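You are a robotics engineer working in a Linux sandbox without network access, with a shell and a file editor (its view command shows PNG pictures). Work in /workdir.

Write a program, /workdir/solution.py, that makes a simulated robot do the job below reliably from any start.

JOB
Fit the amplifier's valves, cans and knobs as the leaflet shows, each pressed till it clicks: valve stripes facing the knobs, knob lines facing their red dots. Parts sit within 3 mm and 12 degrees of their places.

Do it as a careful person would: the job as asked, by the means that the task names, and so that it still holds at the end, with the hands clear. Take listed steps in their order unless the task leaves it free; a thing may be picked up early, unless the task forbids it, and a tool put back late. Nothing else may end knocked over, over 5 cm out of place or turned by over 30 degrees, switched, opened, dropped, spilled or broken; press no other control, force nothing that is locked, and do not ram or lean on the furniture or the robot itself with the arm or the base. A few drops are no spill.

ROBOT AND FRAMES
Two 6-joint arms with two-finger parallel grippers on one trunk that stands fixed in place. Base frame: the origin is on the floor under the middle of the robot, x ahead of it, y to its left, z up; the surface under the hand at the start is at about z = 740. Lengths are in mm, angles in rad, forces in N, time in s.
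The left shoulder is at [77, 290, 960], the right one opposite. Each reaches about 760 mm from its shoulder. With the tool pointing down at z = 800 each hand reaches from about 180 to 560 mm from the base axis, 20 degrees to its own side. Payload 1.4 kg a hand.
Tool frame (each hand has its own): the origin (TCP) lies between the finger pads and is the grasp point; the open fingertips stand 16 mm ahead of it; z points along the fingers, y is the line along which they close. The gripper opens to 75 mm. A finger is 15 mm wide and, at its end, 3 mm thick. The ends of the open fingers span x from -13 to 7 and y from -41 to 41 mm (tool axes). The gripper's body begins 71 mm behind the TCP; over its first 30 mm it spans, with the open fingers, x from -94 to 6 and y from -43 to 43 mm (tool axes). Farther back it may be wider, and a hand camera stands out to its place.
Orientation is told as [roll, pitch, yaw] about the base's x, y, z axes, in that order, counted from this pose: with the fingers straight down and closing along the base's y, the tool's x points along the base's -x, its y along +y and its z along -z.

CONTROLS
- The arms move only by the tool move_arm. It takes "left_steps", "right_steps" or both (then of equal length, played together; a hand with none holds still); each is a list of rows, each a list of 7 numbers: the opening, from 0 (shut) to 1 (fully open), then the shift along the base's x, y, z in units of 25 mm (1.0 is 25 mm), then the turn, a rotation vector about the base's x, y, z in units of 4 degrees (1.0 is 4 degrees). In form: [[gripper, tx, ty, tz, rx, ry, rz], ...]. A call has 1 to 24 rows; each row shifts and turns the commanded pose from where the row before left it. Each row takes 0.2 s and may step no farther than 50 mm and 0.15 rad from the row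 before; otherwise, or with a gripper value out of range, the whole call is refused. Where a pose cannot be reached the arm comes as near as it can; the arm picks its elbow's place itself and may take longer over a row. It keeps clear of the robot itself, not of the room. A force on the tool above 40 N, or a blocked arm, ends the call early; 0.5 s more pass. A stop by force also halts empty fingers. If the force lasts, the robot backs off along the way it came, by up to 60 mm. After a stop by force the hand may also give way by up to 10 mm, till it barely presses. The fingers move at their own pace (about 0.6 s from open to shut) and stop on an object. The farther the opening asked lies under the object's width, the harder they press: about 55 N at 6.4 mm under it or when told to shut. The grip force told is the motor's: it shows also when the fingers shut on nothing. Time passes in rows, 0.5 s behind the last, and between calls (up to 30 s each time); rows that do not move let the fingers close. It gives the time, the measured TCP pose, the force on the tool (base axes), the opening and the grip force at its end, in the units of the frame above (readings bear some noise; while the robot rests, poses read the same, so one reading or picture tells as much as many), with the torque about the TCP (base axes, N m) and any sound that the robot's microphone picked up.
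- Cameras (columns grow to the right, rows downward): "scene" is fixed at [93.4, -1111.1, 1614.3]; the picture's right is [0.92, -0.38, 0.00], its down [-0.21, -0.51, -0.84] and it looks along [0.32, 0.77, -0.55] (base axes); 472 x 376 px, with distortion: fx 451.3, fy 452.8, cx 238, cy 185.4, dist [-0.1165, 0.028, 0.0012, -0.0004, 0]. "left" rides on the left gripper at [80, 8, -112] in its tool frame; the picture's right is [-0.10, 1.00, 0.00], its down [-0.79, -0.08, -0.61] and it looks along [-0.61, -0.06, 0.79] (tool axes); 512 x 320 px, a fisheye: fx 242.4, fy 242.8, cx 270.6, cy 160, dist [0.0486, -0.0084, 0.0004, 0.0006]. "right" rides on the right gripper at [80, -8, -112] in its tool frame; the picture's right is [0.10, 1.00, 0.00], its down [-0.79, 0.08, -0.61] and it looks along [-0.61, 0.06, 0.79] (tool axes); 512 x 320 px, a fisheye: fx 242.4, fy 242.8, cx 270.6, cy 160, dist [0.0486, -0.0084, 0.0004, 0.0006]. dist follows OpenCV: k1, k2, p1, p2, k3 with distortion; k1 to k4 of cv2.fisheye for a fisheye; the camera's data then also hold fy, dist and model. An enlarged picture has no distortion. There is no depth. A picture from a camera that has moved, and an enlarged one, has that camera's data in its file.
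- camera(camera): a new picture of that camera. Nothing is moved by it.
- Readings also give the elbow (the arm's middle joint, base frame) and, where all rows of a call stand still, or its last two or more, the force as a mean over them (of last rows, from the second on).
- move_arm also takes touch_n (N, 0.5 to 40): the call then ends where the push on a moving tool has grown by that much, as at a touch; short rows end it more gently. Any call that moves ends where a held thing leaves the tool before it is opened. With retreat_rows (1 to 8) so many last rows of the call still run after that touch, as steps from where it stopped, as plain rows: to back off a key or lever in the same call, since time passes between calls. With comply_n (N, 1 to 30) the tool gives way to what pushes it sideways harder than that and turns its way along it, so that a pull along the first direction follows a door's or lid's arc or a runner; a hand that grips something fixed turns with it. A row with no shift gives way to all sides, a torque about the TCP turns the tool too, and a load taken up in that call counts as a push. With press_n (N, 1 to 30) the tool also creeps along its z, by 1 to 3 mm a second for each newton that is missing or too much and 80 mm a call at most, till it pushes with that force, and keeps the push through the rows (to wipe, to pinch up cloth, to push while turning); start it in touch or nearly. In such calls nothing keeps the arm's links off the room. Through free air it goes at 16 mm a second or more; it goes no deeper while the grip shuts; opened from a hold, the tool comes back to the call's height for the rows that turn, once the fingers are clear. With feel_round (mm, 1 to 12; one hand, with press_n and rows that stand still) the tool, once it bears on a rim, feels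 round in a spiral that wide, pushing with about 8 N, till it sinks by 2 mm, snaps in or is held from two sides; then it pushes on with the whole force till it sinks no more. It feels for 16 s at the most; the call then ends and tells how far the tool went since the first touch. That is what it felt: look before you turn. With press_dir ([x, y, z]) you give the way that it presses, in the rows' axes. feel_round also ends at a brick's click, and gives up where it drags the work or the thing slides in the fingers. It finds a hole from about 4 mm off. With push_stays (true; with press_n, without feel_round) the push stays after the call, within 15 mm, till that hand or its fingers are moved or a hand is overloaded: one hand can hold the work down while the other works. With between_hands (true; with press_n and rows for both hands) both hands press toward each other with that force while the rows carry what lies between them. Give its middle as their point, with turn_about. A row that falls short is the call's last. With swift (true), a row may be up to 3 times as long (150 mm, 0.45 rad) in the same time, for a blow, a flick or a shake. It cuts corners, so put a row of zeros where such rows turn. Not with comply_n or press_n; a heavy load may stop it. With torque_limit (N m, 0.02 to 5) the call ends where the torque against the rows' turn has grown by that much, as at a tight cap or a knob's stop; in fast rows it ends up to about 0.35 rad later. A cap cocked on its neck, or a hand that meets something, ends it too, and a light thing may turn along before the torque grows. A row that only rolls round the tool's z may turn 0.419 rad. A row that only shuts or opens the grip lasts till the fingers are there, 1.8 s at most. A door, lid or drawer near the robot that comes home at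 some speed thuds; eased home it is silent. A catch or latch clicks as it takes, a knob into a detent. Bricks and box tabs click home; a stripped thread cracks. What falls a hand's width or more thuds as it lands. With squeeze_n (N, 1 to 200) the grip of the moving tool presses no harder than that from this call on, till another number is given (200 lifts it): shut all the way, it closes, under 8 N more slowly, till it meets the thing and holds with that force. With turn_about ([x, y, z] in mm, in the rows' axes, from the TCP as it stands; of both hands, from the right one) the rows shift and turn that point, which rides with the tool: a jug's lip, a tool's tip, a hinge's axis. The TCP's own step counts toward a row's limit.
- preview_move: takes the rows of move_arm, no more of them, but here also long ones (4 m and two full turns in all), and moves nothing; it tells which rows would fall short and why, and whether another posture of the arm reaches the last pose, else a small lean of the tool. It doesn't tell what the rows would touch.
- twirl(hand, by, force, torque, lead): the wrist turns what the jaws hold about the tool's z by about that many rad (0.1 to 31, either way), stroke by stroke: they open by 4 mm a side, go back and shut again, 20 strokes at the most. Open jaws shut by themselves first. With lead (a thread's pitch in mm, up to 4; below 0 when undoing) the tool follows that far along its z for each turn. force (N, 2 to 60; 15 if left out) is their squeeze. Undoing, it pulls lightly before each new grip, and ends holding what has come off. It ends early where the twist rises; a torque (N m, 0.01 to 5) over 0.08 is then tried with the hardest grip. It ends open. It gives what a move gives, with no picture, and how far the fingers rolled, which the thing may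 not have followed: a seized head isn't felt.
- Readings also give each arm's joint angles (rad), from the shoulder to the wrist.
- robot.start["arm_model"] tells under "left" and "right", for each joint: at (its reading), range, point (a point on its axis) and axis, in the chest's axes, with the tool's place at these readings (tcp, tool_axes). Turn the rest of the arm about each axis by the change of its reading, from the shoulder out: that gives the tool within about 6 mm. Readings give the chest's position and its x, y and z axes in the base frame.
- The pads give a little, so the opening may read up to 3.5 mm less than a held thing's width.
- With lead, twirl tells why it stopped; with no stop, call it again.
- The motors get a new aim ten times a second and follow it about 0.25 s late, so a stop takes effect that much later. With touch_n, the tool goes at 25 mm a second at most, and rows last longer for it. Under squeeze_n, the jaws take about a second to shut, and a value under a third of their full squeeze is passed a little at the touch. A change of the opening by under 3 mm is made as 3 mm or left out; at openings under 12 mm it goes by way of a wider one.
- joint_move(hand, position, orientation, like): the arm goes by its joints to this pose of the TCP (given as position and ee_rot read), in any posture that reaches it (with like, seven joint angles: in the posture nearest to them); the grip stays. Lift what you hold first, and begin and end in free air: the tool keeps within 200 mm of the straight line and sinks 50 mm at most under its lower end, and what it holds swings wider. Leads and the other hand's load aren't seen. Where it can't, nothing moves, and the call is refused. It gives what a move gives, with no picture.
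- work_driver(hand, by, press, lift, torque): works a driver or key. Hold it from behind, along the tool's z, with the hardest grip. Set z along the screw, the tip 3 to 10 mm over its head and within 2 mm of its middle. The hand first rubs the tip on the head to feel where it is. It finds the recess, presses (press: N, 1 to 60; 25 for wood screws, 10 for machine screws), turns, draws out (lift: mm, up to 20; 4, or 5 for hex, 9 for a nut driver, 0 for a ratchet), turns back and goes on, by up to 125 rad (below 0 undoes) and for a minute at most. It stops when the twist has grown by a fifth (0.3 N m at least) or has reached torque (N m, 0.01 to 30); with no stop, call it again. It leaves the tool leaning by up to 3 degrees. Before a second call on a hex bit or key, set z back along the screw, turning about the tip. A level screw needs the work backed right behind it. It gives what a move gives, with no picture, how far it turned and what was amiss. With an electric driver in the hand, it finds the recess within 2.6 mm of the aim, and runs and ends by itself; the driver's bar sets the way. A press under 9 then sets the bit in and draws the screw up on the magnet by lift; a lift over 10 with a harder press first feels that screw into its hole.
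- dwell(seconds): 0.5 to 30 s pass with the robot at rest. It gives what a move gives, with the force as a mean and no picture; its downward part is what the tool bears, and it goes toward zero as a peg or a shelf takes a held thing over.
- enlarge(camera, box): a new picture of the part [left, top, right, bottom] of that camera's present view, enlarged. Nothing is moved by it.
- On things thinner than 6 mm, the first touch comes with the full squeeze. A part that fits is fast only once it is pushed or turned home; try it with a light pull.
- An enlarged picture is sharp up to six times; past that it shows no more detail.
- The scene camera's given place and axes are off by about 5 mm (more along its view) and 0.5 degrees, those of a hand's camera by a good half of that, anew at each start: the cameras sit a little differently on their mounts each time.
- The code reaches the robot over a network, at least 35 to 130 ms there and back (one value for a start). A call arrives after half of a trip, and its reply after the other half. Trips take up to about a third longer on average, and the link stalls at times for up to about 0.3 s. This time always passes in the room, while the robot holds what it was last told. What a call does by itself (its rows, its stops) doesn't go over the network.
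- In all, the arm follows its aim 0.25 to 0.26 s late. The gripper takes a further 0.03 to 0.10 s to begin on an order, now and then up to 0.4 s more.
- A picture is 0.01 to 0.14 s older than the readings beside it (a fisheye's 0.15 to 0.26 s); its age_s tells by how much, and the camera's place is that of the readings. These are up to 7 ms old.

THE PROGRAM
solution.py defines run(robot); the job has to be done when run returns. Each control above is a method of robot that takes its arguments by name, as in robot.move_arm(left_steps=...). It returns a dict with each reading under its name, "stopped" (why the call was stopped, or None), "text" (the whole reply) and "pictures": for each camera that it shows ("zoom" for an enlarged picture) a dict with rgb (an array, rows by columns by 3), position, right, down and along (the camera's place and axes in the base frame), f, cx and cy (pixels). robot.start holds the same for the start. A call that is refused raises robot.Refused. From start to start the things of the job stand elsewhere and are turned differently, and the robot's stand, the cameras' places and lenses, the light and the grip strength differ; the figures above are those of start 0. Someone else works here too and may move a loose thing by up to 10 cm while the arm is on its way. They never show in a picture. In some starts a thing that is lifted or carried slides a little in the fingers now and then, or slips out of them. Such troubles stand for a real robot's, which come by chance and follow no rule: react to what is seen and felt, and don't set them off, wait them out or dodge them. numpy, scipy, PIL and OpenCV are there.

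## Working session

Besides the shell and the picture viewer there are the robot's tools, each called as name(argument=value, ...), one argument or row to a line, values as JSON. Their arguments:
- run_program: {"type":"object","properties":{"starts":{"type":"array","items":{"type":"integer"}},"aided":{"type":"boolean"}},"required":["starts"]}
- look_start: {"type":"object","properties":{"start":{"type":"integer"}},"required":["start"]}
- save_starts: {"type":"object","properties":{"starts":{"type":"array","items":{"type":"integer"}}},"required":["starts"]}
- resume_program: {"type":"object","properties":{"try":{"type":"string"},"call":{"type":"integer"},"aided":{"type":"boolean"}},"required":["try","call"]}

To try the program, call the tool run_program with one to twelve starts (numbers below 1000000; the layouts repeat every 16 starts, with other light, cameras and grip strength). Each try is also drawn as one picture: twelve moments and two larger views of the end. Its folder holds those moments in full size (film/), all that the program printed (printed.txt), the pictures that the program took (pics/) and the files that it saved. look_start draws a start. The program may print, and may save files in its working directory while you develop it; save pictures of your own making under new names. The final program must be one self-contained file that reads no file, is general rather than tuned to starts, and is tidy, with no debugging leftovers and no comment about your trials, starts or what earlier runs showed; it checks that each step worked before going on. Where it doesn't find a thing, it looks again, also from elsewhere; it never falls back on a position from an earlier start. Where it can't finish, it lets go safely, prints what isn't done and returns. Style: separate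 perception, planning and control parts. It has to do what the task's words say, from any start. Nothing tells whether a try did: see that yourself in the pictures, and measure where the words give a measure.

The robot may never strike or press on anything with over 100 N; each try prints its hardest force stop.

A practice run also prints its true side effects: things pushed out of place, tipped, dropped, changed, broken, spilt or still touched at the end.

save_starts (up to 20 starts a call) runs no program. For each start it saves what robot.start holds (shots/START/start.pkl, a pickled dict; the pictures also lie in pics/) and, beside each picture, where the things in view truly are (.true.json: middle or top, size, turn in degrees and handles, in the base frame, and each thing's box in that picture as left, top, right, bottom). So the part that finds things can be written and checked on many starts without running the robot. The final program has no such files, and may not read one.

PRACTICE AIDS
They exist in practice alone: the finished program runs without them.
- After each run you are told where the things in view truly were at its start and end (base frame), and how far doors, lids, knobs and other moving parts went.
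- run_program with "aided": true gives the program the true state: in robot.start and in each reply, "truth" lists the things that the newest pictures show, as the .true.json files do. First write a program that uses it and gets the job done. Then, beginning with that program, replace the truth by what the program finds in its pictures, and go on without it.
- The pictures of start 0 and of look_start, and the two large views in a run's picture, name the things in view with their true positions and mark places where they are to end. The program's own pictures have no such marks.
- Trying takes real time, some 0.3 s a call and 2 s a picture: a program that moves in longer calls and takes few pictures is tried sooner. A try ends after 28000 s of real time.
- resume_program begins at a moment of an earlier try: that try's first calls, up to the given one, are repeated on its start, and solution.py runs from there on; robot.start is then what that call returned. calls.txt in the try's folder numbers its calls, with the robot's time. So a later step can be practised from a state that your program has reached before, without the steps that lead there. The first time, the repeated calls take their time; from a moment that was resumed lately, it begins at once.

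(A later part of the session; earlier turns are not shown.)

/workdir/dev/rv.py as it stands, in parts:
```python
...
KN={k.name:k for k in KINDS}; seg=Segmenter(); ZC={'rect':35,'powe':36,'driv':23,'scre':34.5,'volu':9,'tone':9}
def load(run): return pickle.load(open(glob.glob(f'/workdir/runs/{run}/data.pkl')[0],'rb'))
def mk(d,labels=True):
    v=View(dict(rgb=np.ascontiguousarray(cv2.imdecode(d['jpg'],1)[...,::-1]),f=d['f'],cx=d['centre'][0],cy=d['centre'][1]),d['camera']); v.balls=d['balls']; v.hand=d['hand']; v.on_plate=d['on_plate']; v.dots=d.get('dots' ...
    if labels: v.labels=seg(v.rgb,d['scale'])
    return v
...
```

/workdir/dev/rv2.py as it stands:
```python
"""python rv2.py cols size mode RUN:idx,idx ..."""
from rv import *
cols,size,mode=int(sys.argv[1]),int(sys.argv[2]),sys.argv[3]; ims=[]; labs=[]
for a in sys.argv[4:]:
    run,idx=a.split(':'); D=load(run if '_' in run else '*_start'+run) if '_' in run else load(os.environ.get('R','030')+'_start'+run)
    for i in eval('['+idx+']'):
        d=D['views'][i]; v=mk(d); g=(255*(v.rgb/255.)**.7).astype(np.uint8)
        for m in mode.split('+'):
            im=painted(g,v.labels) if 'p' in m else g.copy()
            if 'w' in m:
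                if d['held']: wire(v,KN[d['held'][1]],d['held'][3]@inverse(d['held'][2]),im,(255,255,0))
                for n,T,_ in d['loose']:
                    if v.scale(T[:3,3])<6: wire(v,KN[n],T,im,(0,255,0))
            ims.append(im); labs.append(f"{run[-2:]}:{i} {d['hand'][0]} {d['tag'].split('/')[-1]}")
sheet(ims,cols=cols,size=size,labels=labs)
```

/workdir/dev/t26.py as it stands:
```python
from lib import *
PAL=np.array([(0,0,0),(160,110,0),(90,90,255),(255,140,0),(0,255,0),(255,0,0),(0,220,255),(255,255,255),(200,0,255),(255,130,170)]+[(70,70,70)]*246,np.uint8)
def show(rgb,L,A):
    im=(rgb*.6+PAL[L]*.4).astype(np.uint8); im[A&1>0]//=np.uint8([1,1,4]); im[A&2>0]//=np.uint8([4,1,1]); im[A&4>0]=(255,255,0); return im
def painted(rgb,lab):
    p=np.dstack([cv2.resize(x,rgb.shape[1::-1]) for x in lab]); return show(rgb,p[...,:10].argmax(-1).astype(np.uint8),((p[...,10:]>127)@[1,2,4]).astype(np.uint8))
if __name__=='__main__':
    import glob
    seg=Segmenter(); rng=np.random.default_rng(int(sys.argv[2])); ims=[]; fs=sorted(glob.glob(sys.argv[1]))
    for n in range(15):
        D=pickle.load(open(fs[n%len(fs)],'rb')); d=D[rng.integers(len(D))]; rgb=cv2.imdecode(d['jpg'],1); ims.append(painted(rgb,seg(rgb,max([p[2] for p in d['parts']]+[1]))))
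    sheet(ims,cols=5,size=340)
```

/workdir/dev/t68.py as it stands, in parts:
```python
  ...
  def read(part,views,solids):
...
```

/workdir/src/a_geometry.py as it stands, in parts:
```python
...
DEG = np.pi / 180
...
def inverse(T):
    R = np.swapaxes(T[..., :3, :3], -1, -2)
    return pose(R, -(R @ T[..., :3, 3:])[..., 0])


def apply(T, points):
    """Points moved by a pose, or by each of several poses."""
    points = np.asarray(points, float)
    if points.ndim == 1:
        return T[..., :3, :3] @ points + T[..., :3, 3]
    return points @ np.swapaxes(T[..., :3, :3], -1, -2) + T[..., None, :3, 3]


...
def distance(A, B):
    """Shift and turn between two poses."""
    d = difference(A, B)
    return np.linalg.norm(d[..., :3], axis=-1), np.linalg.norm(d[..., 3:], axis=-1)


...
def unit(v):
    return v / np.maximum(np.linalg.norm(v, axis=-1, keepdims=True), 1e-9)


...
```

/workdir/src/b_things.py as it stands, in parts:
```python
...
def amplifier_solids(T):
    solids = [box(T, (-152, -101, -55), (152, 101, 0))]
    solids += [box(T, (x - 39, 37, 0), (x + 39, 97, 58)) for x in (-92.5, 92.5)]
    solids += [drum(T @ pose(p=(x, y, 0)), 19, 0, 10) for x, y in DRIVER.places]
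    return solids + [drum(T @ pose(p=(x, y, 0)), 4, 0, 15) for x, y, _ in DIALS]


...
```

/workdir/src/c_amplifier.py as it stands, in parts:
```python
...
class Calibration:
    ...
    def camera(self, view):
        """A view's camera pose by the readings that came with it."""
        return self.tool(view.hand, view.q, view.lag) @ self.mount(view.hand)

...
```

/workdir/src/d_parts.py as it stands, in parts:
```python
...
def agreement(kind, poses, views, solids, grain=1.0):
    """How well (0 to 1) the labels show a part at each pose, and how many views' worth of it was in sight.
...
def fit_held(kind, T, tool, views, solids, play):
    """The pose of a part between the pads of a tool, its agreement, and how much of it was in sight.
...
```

```bash
cd /workdir/dev; R=034 python rv2.py 4 380 nw 158:61,65,62,63; cat fake.py | head -40; cat t69.py | head -50
```

```text
from rv import *
class FakeArms:
    def __init__(s,d,cal): s.q={d['hand']:d['q'],OTHER[d['hand']]:d['other'][0]}; s.w={d['hand']:d['width'],OTHER[d['hand']]:d['other'][1]}; s.cal=cal
    def joints(s,h): return s.q[h]
    def width(s,h): return s.w[h]
    def tool(s,h): return s.cal.tool(h,s.q[h])
    def travel(s,h,path): s.q[h]=path[-1]
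    follow=travel
def rig(D,i):
    d=D['views'][i]; F=Fitter.__new__(Fitter); S=F.scene=Scene(); cal=F.calibration=S.calibration; cal.terms,cal.places=D['cal']
    S.boards,S.leaflet=d['boards'],d['leaflet']; S.loose=[Part(KN[n],T) for n,T,_ in d['loose']]; S.fitted=[(KN[k],p) for k,p in d['fitted']]
    F.arms=FakeArms(d,cal); F.rng=np.random.default_rng(0); F.holder=F.part=F.grasp=None; F.shunned=[]; F.doubted=[]; F.top_presses=[]
    if d['held']: F.hold(d['held'][0],Part(KN[d['held'][1]],np.eye(4)),d['held'][2]); F.held()
    return F
"""replay of all held fits: python t69.py make RUNGLOB"""
from rv import *
def cases(pat):
    out=[]
    for p in sorted(glob.glob(f'/workdir/runs/{pat}/data.pkl')):
        D=pickle.load(open(p,'rb')); V=D['views']; n={}
        for i,e in enumerate(V):
            tag=e['tag'].split('/')[-1]
            if tag not in('inspect','align') or e['hand']!=e['held'][0]: continue
            key=(tag,e['held'][4],e['held'][0]); n[key]=n.get(key,0)+1
            if n[key]>2: continue
            kind=KN[e['held'][1]]; vs=[mk(e)]; tr=list(e['truth'] or [])
            if i+1<len(V) and V[i+1]['tag']==e['tag'] and V[i+1]['hand']!=e['hand']: vs.append(mk(V[i+1])); tr+=V[i+1]['truth'] or []
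            for v in vs:
                v.slack=.2 if v.dots>=12 else .5 if v.dots else 1.5 if tag=='align' else .8 if v.hand==e['hand'] else 2.; v.jpg=v.d['jpg']; v.rgb=None; v.d=None
                if kind in (VOLUME,TONE): v.labels[kind.label]=cv2.add(v.labels[BLACK_KNOB],v.labels[RED_KNOB])
                v.labels={l:cv2.imencode('.png',v.labels[l])[1] for l in (kind.label,GLASS,TOP,BOTTOM,MARK)}
            amp=e['amp']; sol=amplifier_solids(amp)+[s for k,pl in e['fitted'] for s in part_solids(KN[k],seat(KN[k],pl,amp))]
            T=e['held'][3]@inverse(e['held'][2]); W=amp@inverse(D['amp']); ts=[(apply(W,np.array(t['centre'],float)),t['tilt']) for t in tr if t['name']==kind.name]
            t=min(ts,key=lambda t:np.linalg.norm(t[0]-T[:3,3])) if ts else None
            out.append(dict(src=(p.split('/')[-2].split('start')[1],i),tag=tag,kind=kind.name,tool=e['held'][3],T=T,views=vs,sol=sol,truth=t,play=(3 if n[key]==1 else 1.5) if tag=='align' else len(vs)))
    return out
import copy
def each(name='/tmp/held.pkl'):
    for c in pickle.load(open(name,'rb')):
        c=dict(c); c['views']=[copy.copy(v) for v in c['views']]
        for v in c['views']: v.rgb=np.ascontiguousarray(cv2.imdecode(v.jpg,1)[...,::-1]); v.labels={l:cv2.imdecode(x,0) for l,x in v.labels.items()}
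        yield c
def err(c,T):
    if c['truth'] is None: return np.nan,np.nan
    return np.linalg.norm(apply(T,(0,0,ZC[c['kind'][:4]]))-c['truth'][0]),abs(np.arccos(np.clip(T[2,2],-1,1))/DEG-c['truth'][1])
if __name__=='__main__': C=cases(sys.argv[2]); print(len(C)); pickle.dump(C,open('/tmp/held.pkl','wb'))
```

View /workdir/view/a.png

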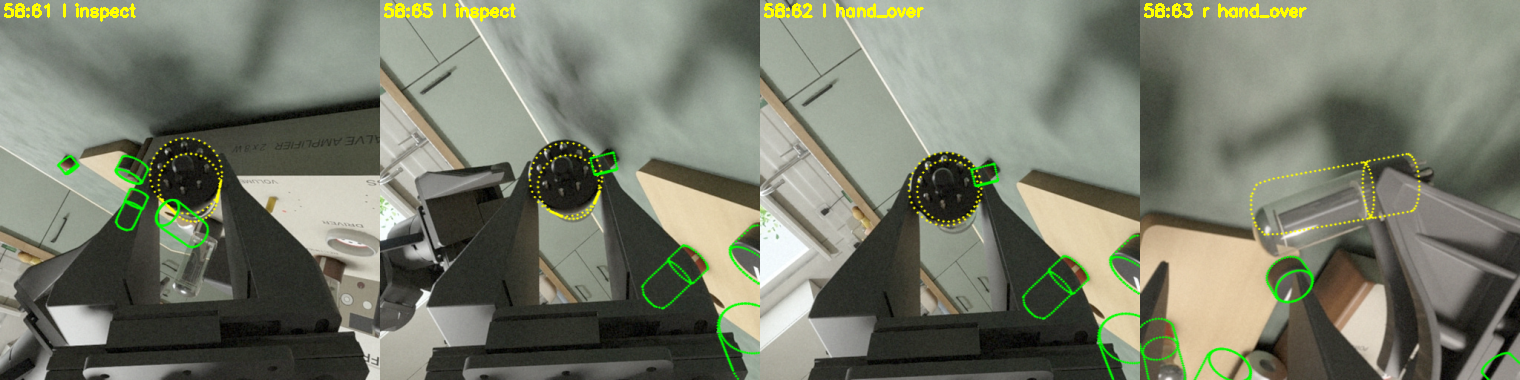

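```bash
cd /workdir; cat > dev/t78.py <<'E'
import re,glob,sys,numpy as np
for f in sorted(glob.glob('/workdir/runs/03[124]_*/out.txt')):
    L=open(f).read().split('\n')
    for i,l in enumerate(L):
        m=re.search(r"fit_held: v\[\((\d+), '\w+'\)\] play (\S+) d\[(.*?)\] score (\S+) sight (\S+) err\[(.*?)\] tilt (\d+)/(\d+)",l)
        if not m: continue
        d=np.array(m[3].split(),float); e=np.array(m[6].split(),float)
        if np.linalg.norm(d[:3])>3.5 or np.linalg.norm(d[3:])>5 or np.linalg.norm(e)>4:
            print(f.split('/')[-2],'v',m[1],'play',m[2],'shift %.1f ang %.1f'%(np.linalg.norm(d[:3]),np.linalg.norm(d[3:])),'score',m[4],'err %.1f'%np.linalg.norm(e),'tilt',m[7],m[8])
E
python dev/t78.py | cut -c1-110; grep -c "fit_held: v\[([0-9]*, '[a-z0-9]*')\] " runs/034*/out.txt | head -3
```

```text
031_start76 v 184 play 1 shift 6.9 ang 19.3 score 0.83 err 8.0 tilt 19 0
031_start78 v 141 play 1 shift 1.1 ang 0.6 score 0.86 err 13.2 tilt 89 96
031_start78 v 162 play 1 shift 1.7 ang 0.4 score 0.89 err 5.7 tilt 4 6
031_start78 v 202 play 1 shift 12.2 ang 23.0 score 0.96 err 0.4 tilt 27 27
031_start79 v 38 play 1 shift 20.7 ang 16.3 score 0.92 err 17.0 tilt 74 53
031_start79 v 42 play 1 shift 23.4 ang 17.2 score 0.96 err 18.3 tilt 69 44
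031_start79 v 46 play 1 shift 6.0 ang 7.3 score 0.94 err 2.9 tilt 51 44
031_start79 v 94 play 1 shift 1.9 ang 1.0 score 0.90 err 5.3 tilt 91 93
031_start79 v 201 play 1 shift 8.8 ang 35.0 score 0.71 err 8.0 tilt 35 0
031_start79 v 213 play 1 shift 1.1 ang 0.6 score 0.82 err 4.6 tilt 88 83
031_start80 v 146 play 1 shift 20.7 ang 0.9 score 0.88 err 0.9 tilt 1 1
031_start82 v 39 play 1 shift 7.6 ang 11.6 score 0.78 err 6.9 tilt 100 94
031_start82 v 139 play 1 shift 1.1 ang 0.8 score 0.94 err 4.6 tilt 90 90
031_start85 v 91 play 1 shift 1.6 ang 0.8 score 0.97 err 4.3 tilt 93 92
031_start85 v 119 play 1 shift 6.7 ang 0.2 score 0.96 err 1.9 tilt 91 90
031_start86 v 52 play 1 shift 0.9 ang 0.2 score 0.96 err 4.4 tilt 91 91
031_start86 v 73 play 1 shift 0.5 ang 0.4 score 0.89 err 4.0 tilt 0 1
031_start86 v 99 play 1 shift 3.2 ang 2.0 score 0.96 err 4.0 tilt 90 88
031_start86 v 114 play 1 shift 7.3 ang 170.8 score 0.90 err 5.3 tilt 71 78
031_start87 v 75 play 1 shift 0.7 ang 0.3 score 0.85 err 5.5 tilt 91 91
031_start87 v 130 play 1 shift 11.2 ang 8.1 score 0.83 err 4.8 tilt 84 90
031_start89 v 57 play 1 shift 2.9 ang 8.5 score 0.93 err 3.4 tilt 100 92
031_start91 v 82 play 1 shift 1.6 ang 0.9 score 0.93 err 6.0 tilt 52 51
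032_start100 v 35 play 1 shift 4.0 ang 10.7 score 0.95 err 5.7 tilt 82 85
032_start102 v 30 play 1 shift 10.0 ang 3.6 score 0.65 err 16.2 tilt 4 1
032_start102 v 58 play 1 shift 0.9 ang 1.0 score 0.94 err 4.2 tilt 90 91
032_start102 v 131 play 1 shift 5.5 ang 178.3 score 0.81 err 3.4 tilt 88 90
032_start103 v 62 play 1 shift 0.5 ang 0.5 score 0.87 err 5.6 tilt 92 91
032_start103 v 146 play 1 shift 11.0 ang 9.9 score 0.85 err 9.0 tilt 95 91
032_start103 v 195 play 1 shift 0.6 ang 0.7 score 0.81 err 6.7 tilt 107 107
032_start104 v 30 play 1 shift 1.9 ang 14.1 score 0.94 err 2.1 tilt 83 84
032_start104 v 89 play 1 shift 1.2 ang 0.5 score 0.95 err 4.3 tilt 1 1
032_start105 v 52 play 1 shift 7.9 ang 12.9 score 0.86 err 6.9 tilt 105 92
032_start105 v 86 play 1 shift 8.0 ang 17.6 score 0.86 err 6.0 tilt 81 92
032_start92 v 63 play 1 shift 0.2 ang 0.3 score 0.96 err 4.0 tilt 90 90
032_start95 v 29 play 1 shift 3.0 ang 11.8 score 0.87 err 2.6 tilt 79 84
032_start95 v 35 play 1 shift 0.8 ang 6.9 score 0.87 err 2.8 tilt 97 98
032_start95 v 41 play 1 shift 0.7 ang 7.6 score 0.86 err 1.8 tilt 54 52
032_start95 v 47 play 1 shift 2.0 ang 9.2 score 0.91 err 2.2 tilt 60 59
032_start95 v 79 play 1 shift 1.5 ang 1.0 score 0.91 err 4.3 tilt 89 91
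032_start96 v 29 play 1 shift 0.8 ang 1.1 score 0.94 err 5.5 tilt 2 2
032_start96 v 91 play 1 shift 1.0 ang 1.3 score 0.95 err 6.1 tilt 1 0
032_start99 v 48 play 1 shift 3.6 ang 15.5 score 0.85 err 0.9 tilt 84 85
032_start99 v 54 play 1 shift 2.0 ang 8.9 score 0.92 err 2.9 tilt 63 62
032_start99 v 65 play 1 shift 0.5 ang 0.3 score 0.95 err 4.3 tilt 1 1
032_start99 v 87 play 1 shift 0.6 ang 0.3 score 0.97 err 4.1 tilt 1 1
034_start145 v 66 play 1 shift 6.8 ang 9.7 score 0.98 err 4.3 tilt 100 91
034_start146 v 61 play 1 shift 2.6 ang 4.3 score 0.82 err 5.0 tilt 85 89
034_start146 v 119 play 1 shift 9.8 ang 15.6 score 0.97 err 3.4 tilt 75 75
034_start146 v 142 play 1 shift 5.6 ang 10.9 score 0.81 err 5.2 tilt 169 180
034_start148 v 50 play 1 shift 11.4 ang 3.2 score 0.94 err 12.4 tilt 4 1
034_start149 v 115 play 1 shift 6.3 ang 2.5 score 0.96 err 1.1 tilt 93 93
034_start151 v 97 play 1 shift 0.7 ang 0.4 score 0.89 err 4.2 tilt 92 92
034_start151 v 153 play 1 shift 1.7 ang 3.1 score 0.82 err 6.7 tilt 94 91
034_start151 v 168 play 1 shift 0.8 ang 0.4 score 0.95 err 6.3 tilt 1 1
034_start155 v 80 play 1 shift 6.0 ang 7.2 score 0.94 err 1.6 tilt 88 88
034_start155 v 114 play 1 shift 4.6 ang 4.3 score 0.91 err 7.5 tilt 95 91
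034_start157 v 30 play 1 shift 2.6 ang 12.0 score 0.85 err 1.2 tilt 85 86
034_start157 v 54 play 1 shift 22.2 ang 43.1 score 0.95 err 17.2 tilt 122 85
034_start158 v 61 play 1 shift 6.6 ang 10.1 score 0.98 err 5.1 tilt 111 102
034_start158 v 65 play 1 shift 5.9 ang 7.2 score 0.98 err 5.7 tilt 103 97
034_start158 v 71 play 1 shift 6.6 ang 9.6 score 0.97 err 5.9 tilt 113 106
034_start158 v 77 play 1 shift 7.5 ang 9.9 score 0.97 err 6.2 tilt 103 97
runs/034_start144/out.txt:16
runs/034_start145/out.txt:14
runs/034_start146/out.txt:19
```

```bash
cd /workdir; sed -n 1,330p src/e_planning.py
```

```text
# ======================================================================================
# Planning: room around the arms, paths, viewpoints and grasps
# ======================================================================================

FINGER = np.array([
    (6, 14, 2), (2, 14, 2), (-2, 14, 2), (5.7, 9, 2.3), (-6, 9, 2.3), (5.3, 3, 2.7), (-2, 3, 2.7), (-10, 2, 2.7),
    (5, -4, 3.2), (-5, -5, 3.3), (-15, -5, 3.3), (4, -12, 4.3), (-8, -13, 4.5), (-21, -13, 4.5),
    (2, -22, 6.3), (-13, -23, 6.5), (-28, -23, 6.5), (0, -33, 9.5), (-19, -34, 9.5), (-37, -34, 9),
    (-3, -49, 13.5), (-26, -49, 13.5), (-48, -49, 12), (-68, -54, 10), (-86, -57, 9)], float)
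PALM = np.array([(x, y, -77, 18) for x in (-2, -30, -56, -82) for y in (-30, 0, 30)]
                + [(-44, 0, z, 36) for z in (-105, -135, -165)] + [(-82, 0, -98, 20)]
                + [(x, 0, -122, 14) for x in (0, 22, 44, 64)], float)
TRAVEL_Z = 866.0
FIXED_SOLIDS = [box(np.eye(4), (-500, -1500, 0), (1500, 1500, TABLE_Z - 1.5)),
                box(np.eye(4), (-200, -400, 0), (150, 400, 1000)), box(np.eye(4), (-200, -110, 0), (90, 110, 1400))]
ANY_PARTS = box(np.eye(4), (250, -700, 0), (900, 700, 846))


def hand_balls(hand, opening):
    """Balls (x, y, z, radius) that cover a hand, in its tool frame."""
    x, z, r = FINGER.T
    fingers = [np.stack([x, side * (opening / 2 + r), z, r], 1) for side in (-1, 1)]
    sliders = [(x, side * (opening / 2 + 18), -69, 13) for x in (0, -28, -56, -84) for side in (-1, 1)]
    return np.vstack(fingers + [sliders, PALM, (87, 8 * SIDE[hand], -121, 26)])


def part_balls(kind, T):
    """Balls that roughly cover a part."""
    rows = [(*apply(T, (0, 0, z)), 1.15 * r) for r, low, high in kind.drums
            for z in np.linspace(low + min(r, high - low) / 2, high - min(r, high - low) / 2, int((high - low) / r) + 1)]
    return np.array(rows)


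def arm_balls(calibration, hand, q, carried):
    """Centres and radii of balls that cover an arm at q, with those `carried` in its tool frame."""
    tool, points, axes = arm_chain(hand, q + calibration.joint_error(hand, q))
    _, shoulder, elbow, wrist, neck, _ = np.moveaxis(points, -2, 0)
    crook = elbow + 55 * unit(np.cross(wrist - elbow, axes[..., 1, :]))
    motor = SIDE[hand] * axes[..., 4, :]
    links = [shoulder + (elbow - shoulder) * k for k in (0.82, 1)]
    links += [crook + (wrist - crook) * k for k in (0, 0.2, 0.4, 0.6, 0.8, 1)]
    links += [0.85 * neck + 0.15 * wrist + motor * k for k in (0, 32, 60)]
    centres = np.concatenate([apply(tool, carried[:, :3]), np.stack(links, -2)], -2)
    return (apply(calibration.base(hand, calibration.terms[hand]), centres),
            np.concatenate([carried[:, 3], [55] * 3, [45] * 8]))


def ball_gap(a, a_radii, b, b_radii):
    """The least gap between two sets of balls."""
    square = np.sum(a**2, -1)[..., :, None] + np.sum(b**2, -1)[..., None, :] - 2 * a @ np.swapaxes(b, -1, -2)
    return np.min(np.sqrt(np.maximum(square, 0)) - a_radii[:, None] - b_radii, (-2, -1))


class Room:
    """What one arm must keep clear of: solids, and the other arm as balls."""
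    FAR = 40.0

    def __init__(self, calibration, hand, solids, other_arm=None):
        self.calibration, self.hand, self.solids, self.other_arm = calibration, hand, FIXED_SOLIDS + solids, other_arm

    def overhead(self):
        """The room above all places where a part may stand."""
        return Room(self.calibration, self.hand, [ANY_PARTS])

    def gaps(self, centres, radii):
        """The gap between each ball and the solids, up to FAR."""
        gaps = np.full(centres.shape[:-1], self.FAR)
        radii = np.broadcast_to(radii, gaps.shape)
        for solid in self.solids:
            reach = np.abs(solid.pose[:3, :3]) @ solid.half + self.FAR / 2
            near = np.abs(centres[..., 2] - solid.pose[2, 3]) < reach[2] + radii
            for k in (0, 1):
                near &= np.abs(centres[..., k] - solid.pose[k, 3]) < reach[k] + radii
            gaps[near] = np.minimum(gaps[near], solid.distance(centres[near]) - radii[near])
        return gaps

    def clearance(self, q, carried):
        """The arm's least gap to anything, for each row of joint angles."""
        out = []
        for rows in np.array_split(q, len(q) // 200 + 1):
            centres, radii = arm_balls(self.calibration, self.hand, rows, carried)
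            gap = self.gaps(centres, radii).min(-1, initial=self.FAR)
            if self.other_arm is not None:
                gap = np.minimum(gap, ball_gap(centres, radii, *self.other_arm))
            out.append(gap)
        return np.concatenate(out)

    def rate(self, tools, carried, wanted=None):
        """Joint margin and clearance at tool poses; the clearance is -FAR where they are out of reach."""
        q, margin = self.calibration.joints(self.hand, tools)
        within = margin > 0.03 if wanted is None else wanted & (margin > 0.03)
        gap = np.full(len(q), -self.FAR)
        gap[within] = self.clearance(q[within], carried)
        return margin, gap


def joint_travel(a, b):
    """About how far (mm) the hand moves between two postures."""
    return np.linalg.norm((b - a) * [480, 480, 400, 240, 190, 130], axis=-1)


def clear_run(rooms, start, goal, carried):
    """A test for straight runs between postures, which must gain room as they leave the start and the goal."""
    ends = [room.clearance(np.array([start, goal]), carried) for room in rooms]

    def clear(a, b):
        q = np.linspace(a, b, int(joint_travel(a, b) / 10) + 2)
        gained = 0.08 * np.stack([joint_travel(start, q), joint_travel(goal, q)], 1)
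        return all(np.all(room.clearance(q, carried) >= np.minimum((end + gained).min(1) - 1, 16))
                   for room, end in zip(rooms, ends))

    return clear


def sprout(hand, tree, start, goal, rng):
    """A path of a tree of paths and a posture to extend it by: toward a random posture, or by a short lift."""
    branch = tree[rng.integers(len(tree))]
    aim, margin = backward(hand, shifted(forward(hand, branch[-1]), rng.uniform(8, 50) * unit(rng.normal(size=3) + UP)))
    if margin > 0.01 and rng.uniform() < 3 / (3 + len(tree)) + 0.1:
        return branch, aim
    aim = start + rng.uniform() * (goal - start) + rng.normal(size=6) * [0.25, 0.3, 0.3, 0.4, 0.4, 0.5]
    aim = np.clip(aim - [0, 0.3, 0, 0, 0, 0], JOINT_LOW + [0, 0.5, 0.8, 0.1, 0.3, 0.1], JOINT_HIGH - [0, 0, 0.4, 0.1, 0.3, 0.1])
    branch = min(tree, key=lambda path: joint_travel(path[-1], aim))
    return branch, branch[-1] + (aim - branch[-1]) * min(1, rng.uniform(40, 250) / joint_travel(branch[-1], aim))


def plan_path(rooms, start, goal, carried, rng):
    """Postures from start to goal with straight runs between them that are clear in each room, or None."""
    clear = clear_run(rooms, start, goal, carried)
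    if clear(start, goal):
        return [start, goal]
    trees = [[[start]], [[goal]]]
    for attempt in range(500):
        grown, other = trees[attempt % 2], trees[1 - attempt % 2]
        branch, aim = sprout(rooms[0].hand, grown, start, goal, rng)
        if not clear(branch[-1], aim):
            continue
        grown.append(branch + [aim])
        meets = min(other, key=lambda path: joint_travel(path[-1], aim))
        if clear(aim, meets[-1]):
            path = branch + [aim] + meets[::-1]
            path = path[::-1] if attempt % 2 else path
            short, i = [start], 0
            while i < len(path) - 1:
                i = next(j for j in range(len(path) - 1, i, -1) if j == i + 1 or clear(path[i], path[j]))
                short.append(path[i])
            return short
    return None


def lifted(room, q, carried):
    """A posture above q in which the hand would pass over loose parts; q itself if there is none."""
    tool = room.calibration.tool(room.hand, q)
    rise = TRAVEL_Z - np.min(apply(tool, carried[:, :3])[:, 2] - carried[:, 3])
    inward = unit((SHOULDERS[room.hand] - tool[:3, 3]) * [1, 1, 0])
    shifts = np.array([rise * (share * UP + back * inward) for share in (1, 0.6) for back in (0, 0.5, 1)])
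    tools = pose(tool[:3, :3], tool[:3, 3] + shifts)
    margin, gap = room.rate(tools, carried)
    good = room.calibration.joints(room.hand, tools)[0][(margin > 0.05) & (gap > 16) & (rise > 15)]
    return next((high for high in good if clear_run([room], q, high, carried)(q, high)), good[0] if len(good) else q)


def plan_trip(room, start, goal, carried, rng):
    """Postures that lead to the goal, well above the table unless the way is short; or None."""
    stops = [start, goal]
    if joint_travel(start, goal) > 170:
        stops[1:1] = [lifted(room, q, carried) for q in stops]
    path = []
    for a, b in zip(stops, stops[1:]):
        leg = plan_path([room, room.overhead()], a, b, carried, rng) or plan_path([room], a, b, carried, rng)
        if not leg:
            return None
        path += leg[1:] * (a is not b)
    return path


def plan_escape(room, tool, carried):
    """The best short straight way out of a tight place, as a tool pose; or None."""
    back = -tool[:3, 2]
    ways = np.vstack([unit(np.array([back, UP, back + UP])), all_axes(40)])
    tools = pose(tool[:3, :3], tool[:3, 3] + ways[:, None] * np.array([5, 10, 20, 30, 45])[:, None])
    margin, gap = (values.reshape(len(ways), -1) for values in room.rate(tools.reshape(-1, 4, 4), carried))
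    worth = 2 * np.minimum(gap, 6).min(1) + np.minimum(gap, 12).mean(1) + 2 * ways @ (back + UP)
    worth[margin.min(1) <= 0.03] = -np.inf
    return tools[np.argmax(worth), -1] if np.isfinite(worth.max()) else None


def viewpoints(room, target, distances, carried, rng, flattest, count=16000):
    """Clear postures whose camera sees the target past the fingers, and the tool's pose in each."""
    azimuth = rng.uniform(-np.pi, np.pi, count)
    height = rng.uniform(np.sin(flattest * DEG), 1, count)
    outward = np.stack([np.cos(azimuth) * np.sqrt(1 - height**2), np.sin(azimuth) * np.sqrt(1 - height**2), height], 1)
    sight = along_axis(-outward, target + outward * rng.uniform(*distances, (count, 1)))
    aside = turn(2, rng.uniform(-np.pi, np.pi, count)) @ turn(1, rng.uniform(-0.3, 0.3, count)) \
        @ turn(0, rng.uniform(-0.4, -0.2, count))
    tools = sight @ pose(aside) @ inverse(room.calibration.mount(room.hand))
    q, margin = room.calibration.joints(room.hand, tools)
    good = np.flatnonzero((margin > 0.08) & (np.abs(q[:, 4] - np.pi / 2) < 1.1))[:2000]
    good = good[room.overhead().clearance(q[good], carried) > 16][:1200]
    good = good[room.clearance(q[good], carried) > 20][:250]
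    return q[good], tools[good]


def plan_view(room, now, carried, target, distances, earlier, worth, rng, flattest=25):
    """The best posture for another view of a target, or None. worth(eyes) rates places for the camera."""
    q, tools = viewpoints(room, target, distances, carried, rng, flattest)
    if len(q) == 0:
        return None
    eyes = apply(tools, room.calibration.mount(room.hand)[:3, 3])
    cost = joint_travel(now, q) / 1500 + np.linalg.norm(eyes - target, axis=1) / 250 - worth(eyes)
    for view in earlier:
        alike = (unit(eyes - target) @ unit(view.camera[:3, 3] - target))
        cost += 2 * np.exp((np.abs(alike) - 1) / 0.18)
        cost += 0.5 * np.exp(-np.sum((q - view.q)[:, 3:]**2, 1) / 0.8) * (view.hand == room.hand)
    return q[np.argmin(cost)]


def clear_share(eyes, points, solids, balls):
    """The share of the points that each eye sees."""
    return 1 - hidden(eyes[:, None], points, solids, balls).mean(1)


def sight_worth(part, eyes, solids, balls, mark=2.0):
    """How much each eye would show of a part's outline and of where its mark may be, or of a can's ends."""
    kind = part.kind
    outline = lathe([(kind.pieces[0][0, 0], z) for z in (2, min(kind.top - 1, 18), kind.top * 0.8)], 60)
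    worth = 4 * clear_share(eyes, apply(part.pose, outline), solids, balls)
    if kind is CAN:
        points, normals, odds = np.array([0 * UP, kind.top * UP]), np.array([-UP, UP]), np.full(2, 0.4)
    else:
        odds = np.roll(part.odds, 7).reshape(24, 15).sum(1)
        angles = 15 * np.flatnonzero(odds > 0.01)
        points, normals = mark_patches(kind)
        points, normals, odds = points[3, angles], normals[angles], odds[odds > 0.01]
    points, normals = apply(part.pose, points), normals @ part.pose[:3, :3].T
    seen = face_on(kind, eyes[:, None], points, normals) * ~hidden(eyes[:, None], points, solids, balls)
    return worth + mark * seen @ odds


ROLLS = 24
PITCHES = np.arange(-180, 180, 15) * DEG
HANDOVER_COST = 2.5
AWKWARD = 11.0      # the cost of a pick from which on it may pay to shove the part first
SHOVE_COST = 2.0
SHOVE_OPENING = 4.0
HARDEST_PRESS = 38.0
MEETING_ZONE = np.array([[270, -220, 820], [520, 220, 1060]])


def grasp_poses(roll, pitch, height, depth):
    """Tool poses in a part's frame, with the fingertips `depth` past a point of its axis."""
    roll, pitch, height, depth = np.broadcast_arrays(roll, pitch, height, depth)
    pad = PAD * [1, 1, 0] + (16 - depth[..., None]) * UP
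    return pose(turn(2, roll) @ turn(1, pitch) @ TOOL_DOWN, height[..., None] * UP) @ pose(p=-pad)


def grip_depth(kind):
    return 10 if kind.top > 20 else 7


@functools.cache
def grasps_of(kind):
    """The usual grasps, by roll (first index) and by height and pitch (second index)."""
    pitch, height = np.meshgrid(PITCHES, kind.grips)
    return grasp_poses(np.arange(ROLLS)[:, None] * 2 * np.pi / ROLLS, pitch.ravel(), height.ravel(), grip_depth(kind))


def centred(grasp):
    """The grasp after the pads have brought the part's axis midway between them."""
    part = inverse(grasp)
    axis, point = part[:3, 2], part[:3, 3]
    point = point + axis * ((PAD - point) @ axis)
    R = rotation(np.cross(axis, unit(axis * [1, 0, 1])))
    return inverse(pose(R, point * [1, 0, 1] - R @ point) @ part)


def gap_cost(gap):
    return np.where(gap > -1.5, 8 / np.maximum(gap, 2)**1.5 + 2 * np.maximum(2 - gap, 0), np.inf)


def margin_cost(margin):
    return np.where(margin > 0.03, 0.04 / np.maximum(margin, 0.03) + 25 * np.maximum(0.1 - margin, 0), np.inf)


def open_width(kind):
    return kind.width + 14


def backed_off(tools, by):
    return tools @ pose(p=-by * UP)


def likeness(tools, shunned):
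    """What counts against each tool pose for being turned like those that did not work out."""
    return sum(3 * np.exp(-np.sum((tools - tool)[:, :3, :3]**2, (1, 2))) for tool in shunned)


def stay_cost(room, kind, part, tools, opening, lift):
    """The cost of each tool pose for taking a part from its pose, or for leaving it there:
    the open hand moves along its fingers, and the shut hand straight up."""
    opened, shut = hand_balls(room.hand, opening), hand_balls(room.hand, min(kind.width, opening))
    margin, gap = room.rate(tools, opened)
    for poses, carried in ((backed_off(tools, 20), opened), (backed_off(tools, 45), opened),
                           (shifted(tools, lift / 2 * UP), shut), (shifted(tools, lift * UP), shut)):
        more = room.rate(poses, carried, np.isfinite(gap_cost(gap)))
        margin, gap = np.minimum(margin, more[0]), np.minimum(gap, more[1])
    cost = gap_cost(gap) + margin_cost(margin)
    some = np.isfinite(cost)
    cost[some] += 0.5 * gap_cost(own_gap(kind, (inverse(part) @ tools)[some], opened))
    return cost


def own_gap(kind, grasps, opened):
    """The open hand's least gap to the part itself, on its way in."""
    centres = apply(np.array([backed_off(grasps, by) for by in (0, 15, 30)]), opened[:, :3])
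    gaps = [solid.distance(centres) - opened[:, 3] for solid in part_solids(kind, np.eye(4))]
    return np.min(gaps, (0, 1, 3), initial=99)


def pressing_lead(hand, q):
    """How far each soft joint's command must lead for each newton that the pads push down with."""
    tool, points, axes = arm_chain(hand, q)
    return np.sum(np.cross(apply(tool, PAD)[..., None, :] - points, -UP) * axes, -1) / 1000 / JOINT_STIFFNESS


def press_cost(room, tools):
    """What counts against pressing down at each tool pose: the give of the joints, and a leaning hand."""
    q = room.calibration.joints(room.hand, tools)[0]
    lead = HARDEST_PRESS * pressing_lead(room.hand, q)
    beyond = np.maximum(np.maximum(JOINT_LOW - q - lead, q + lead - JOINT_HIGH).max(-1) + 0.05, 0)
```

```bash
cd /workdir/dev; cat > t79.py <<'E'
from rv import *
D=pickle.load(open('/workdir/runs/034_start158/data.pkl','rb')); V=D['views']
good=V[65]['held'][2]
for i in (66,72,78):
    e=V[i]; kind=KN[e['held'][1]]; vs=[mk(e),mk(V[i+1])]
    vs[0].slack=.8; vs[1].slack=2.
    amp=e['amp']; sol=amplifier_solids(amp)
    T=e['held'][3]@inverse(good)
    for name,views in (('one',vs[:1]),('two',vs)):
        import copy
        F,score,sight=fit_held(kind,T,e['held'][3],[copy.copy(v) for v in views],sol,len(views))
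        print(i,name,'shift %.1f angle %.1f score %.2f'%(np.linalg.norm(apply(F,kind.middle)-apply(T,kind.middle)),distance(F,T)[1]/DEG,score),[round(float(agreement(kind,T[None],[v],sol)[0][0]),2) for v in views], 'dist',[int(np.linalg.norm(v.camera[:3,3]-T[:3,3])) for v in views],'axis cos',[round(float(unit(v.camera[:3,3]-apply(T,kind.middle))@T[:3,2]),2) for v in views])
E
python t79.py; R=034 python rv2.py 4 380 nw 158:66,67,73,79
```

```text
66 one shift 6.2 angle 7.1 score 0.98 [0.9] dist [138] axis cos [-0.99]
66 two shift 0.7 angle 1.0 score 0.89 [0.9, 0.88] dist [138, 191] axis cos [-0.99, 0.15]
72 one shift 6.1 angle 6.1 score 0.98 [0.9] dist [138] axis cos [-0.99]
72 two shift 0.8 angle 1.8 score 0.91 [0.9, 0.93] dist [138, 228] axis cos [-0.99, 0.5]
78 one shift 5.6 angle 5.5 score 0.98 [0.9] dist [137] axis cos [-0.99]
78 two shift 1.7 angle 0.3 score 0.90 [0.9, 0.88] dist [137, 219] axis cos [-0.99, 0.45]
```

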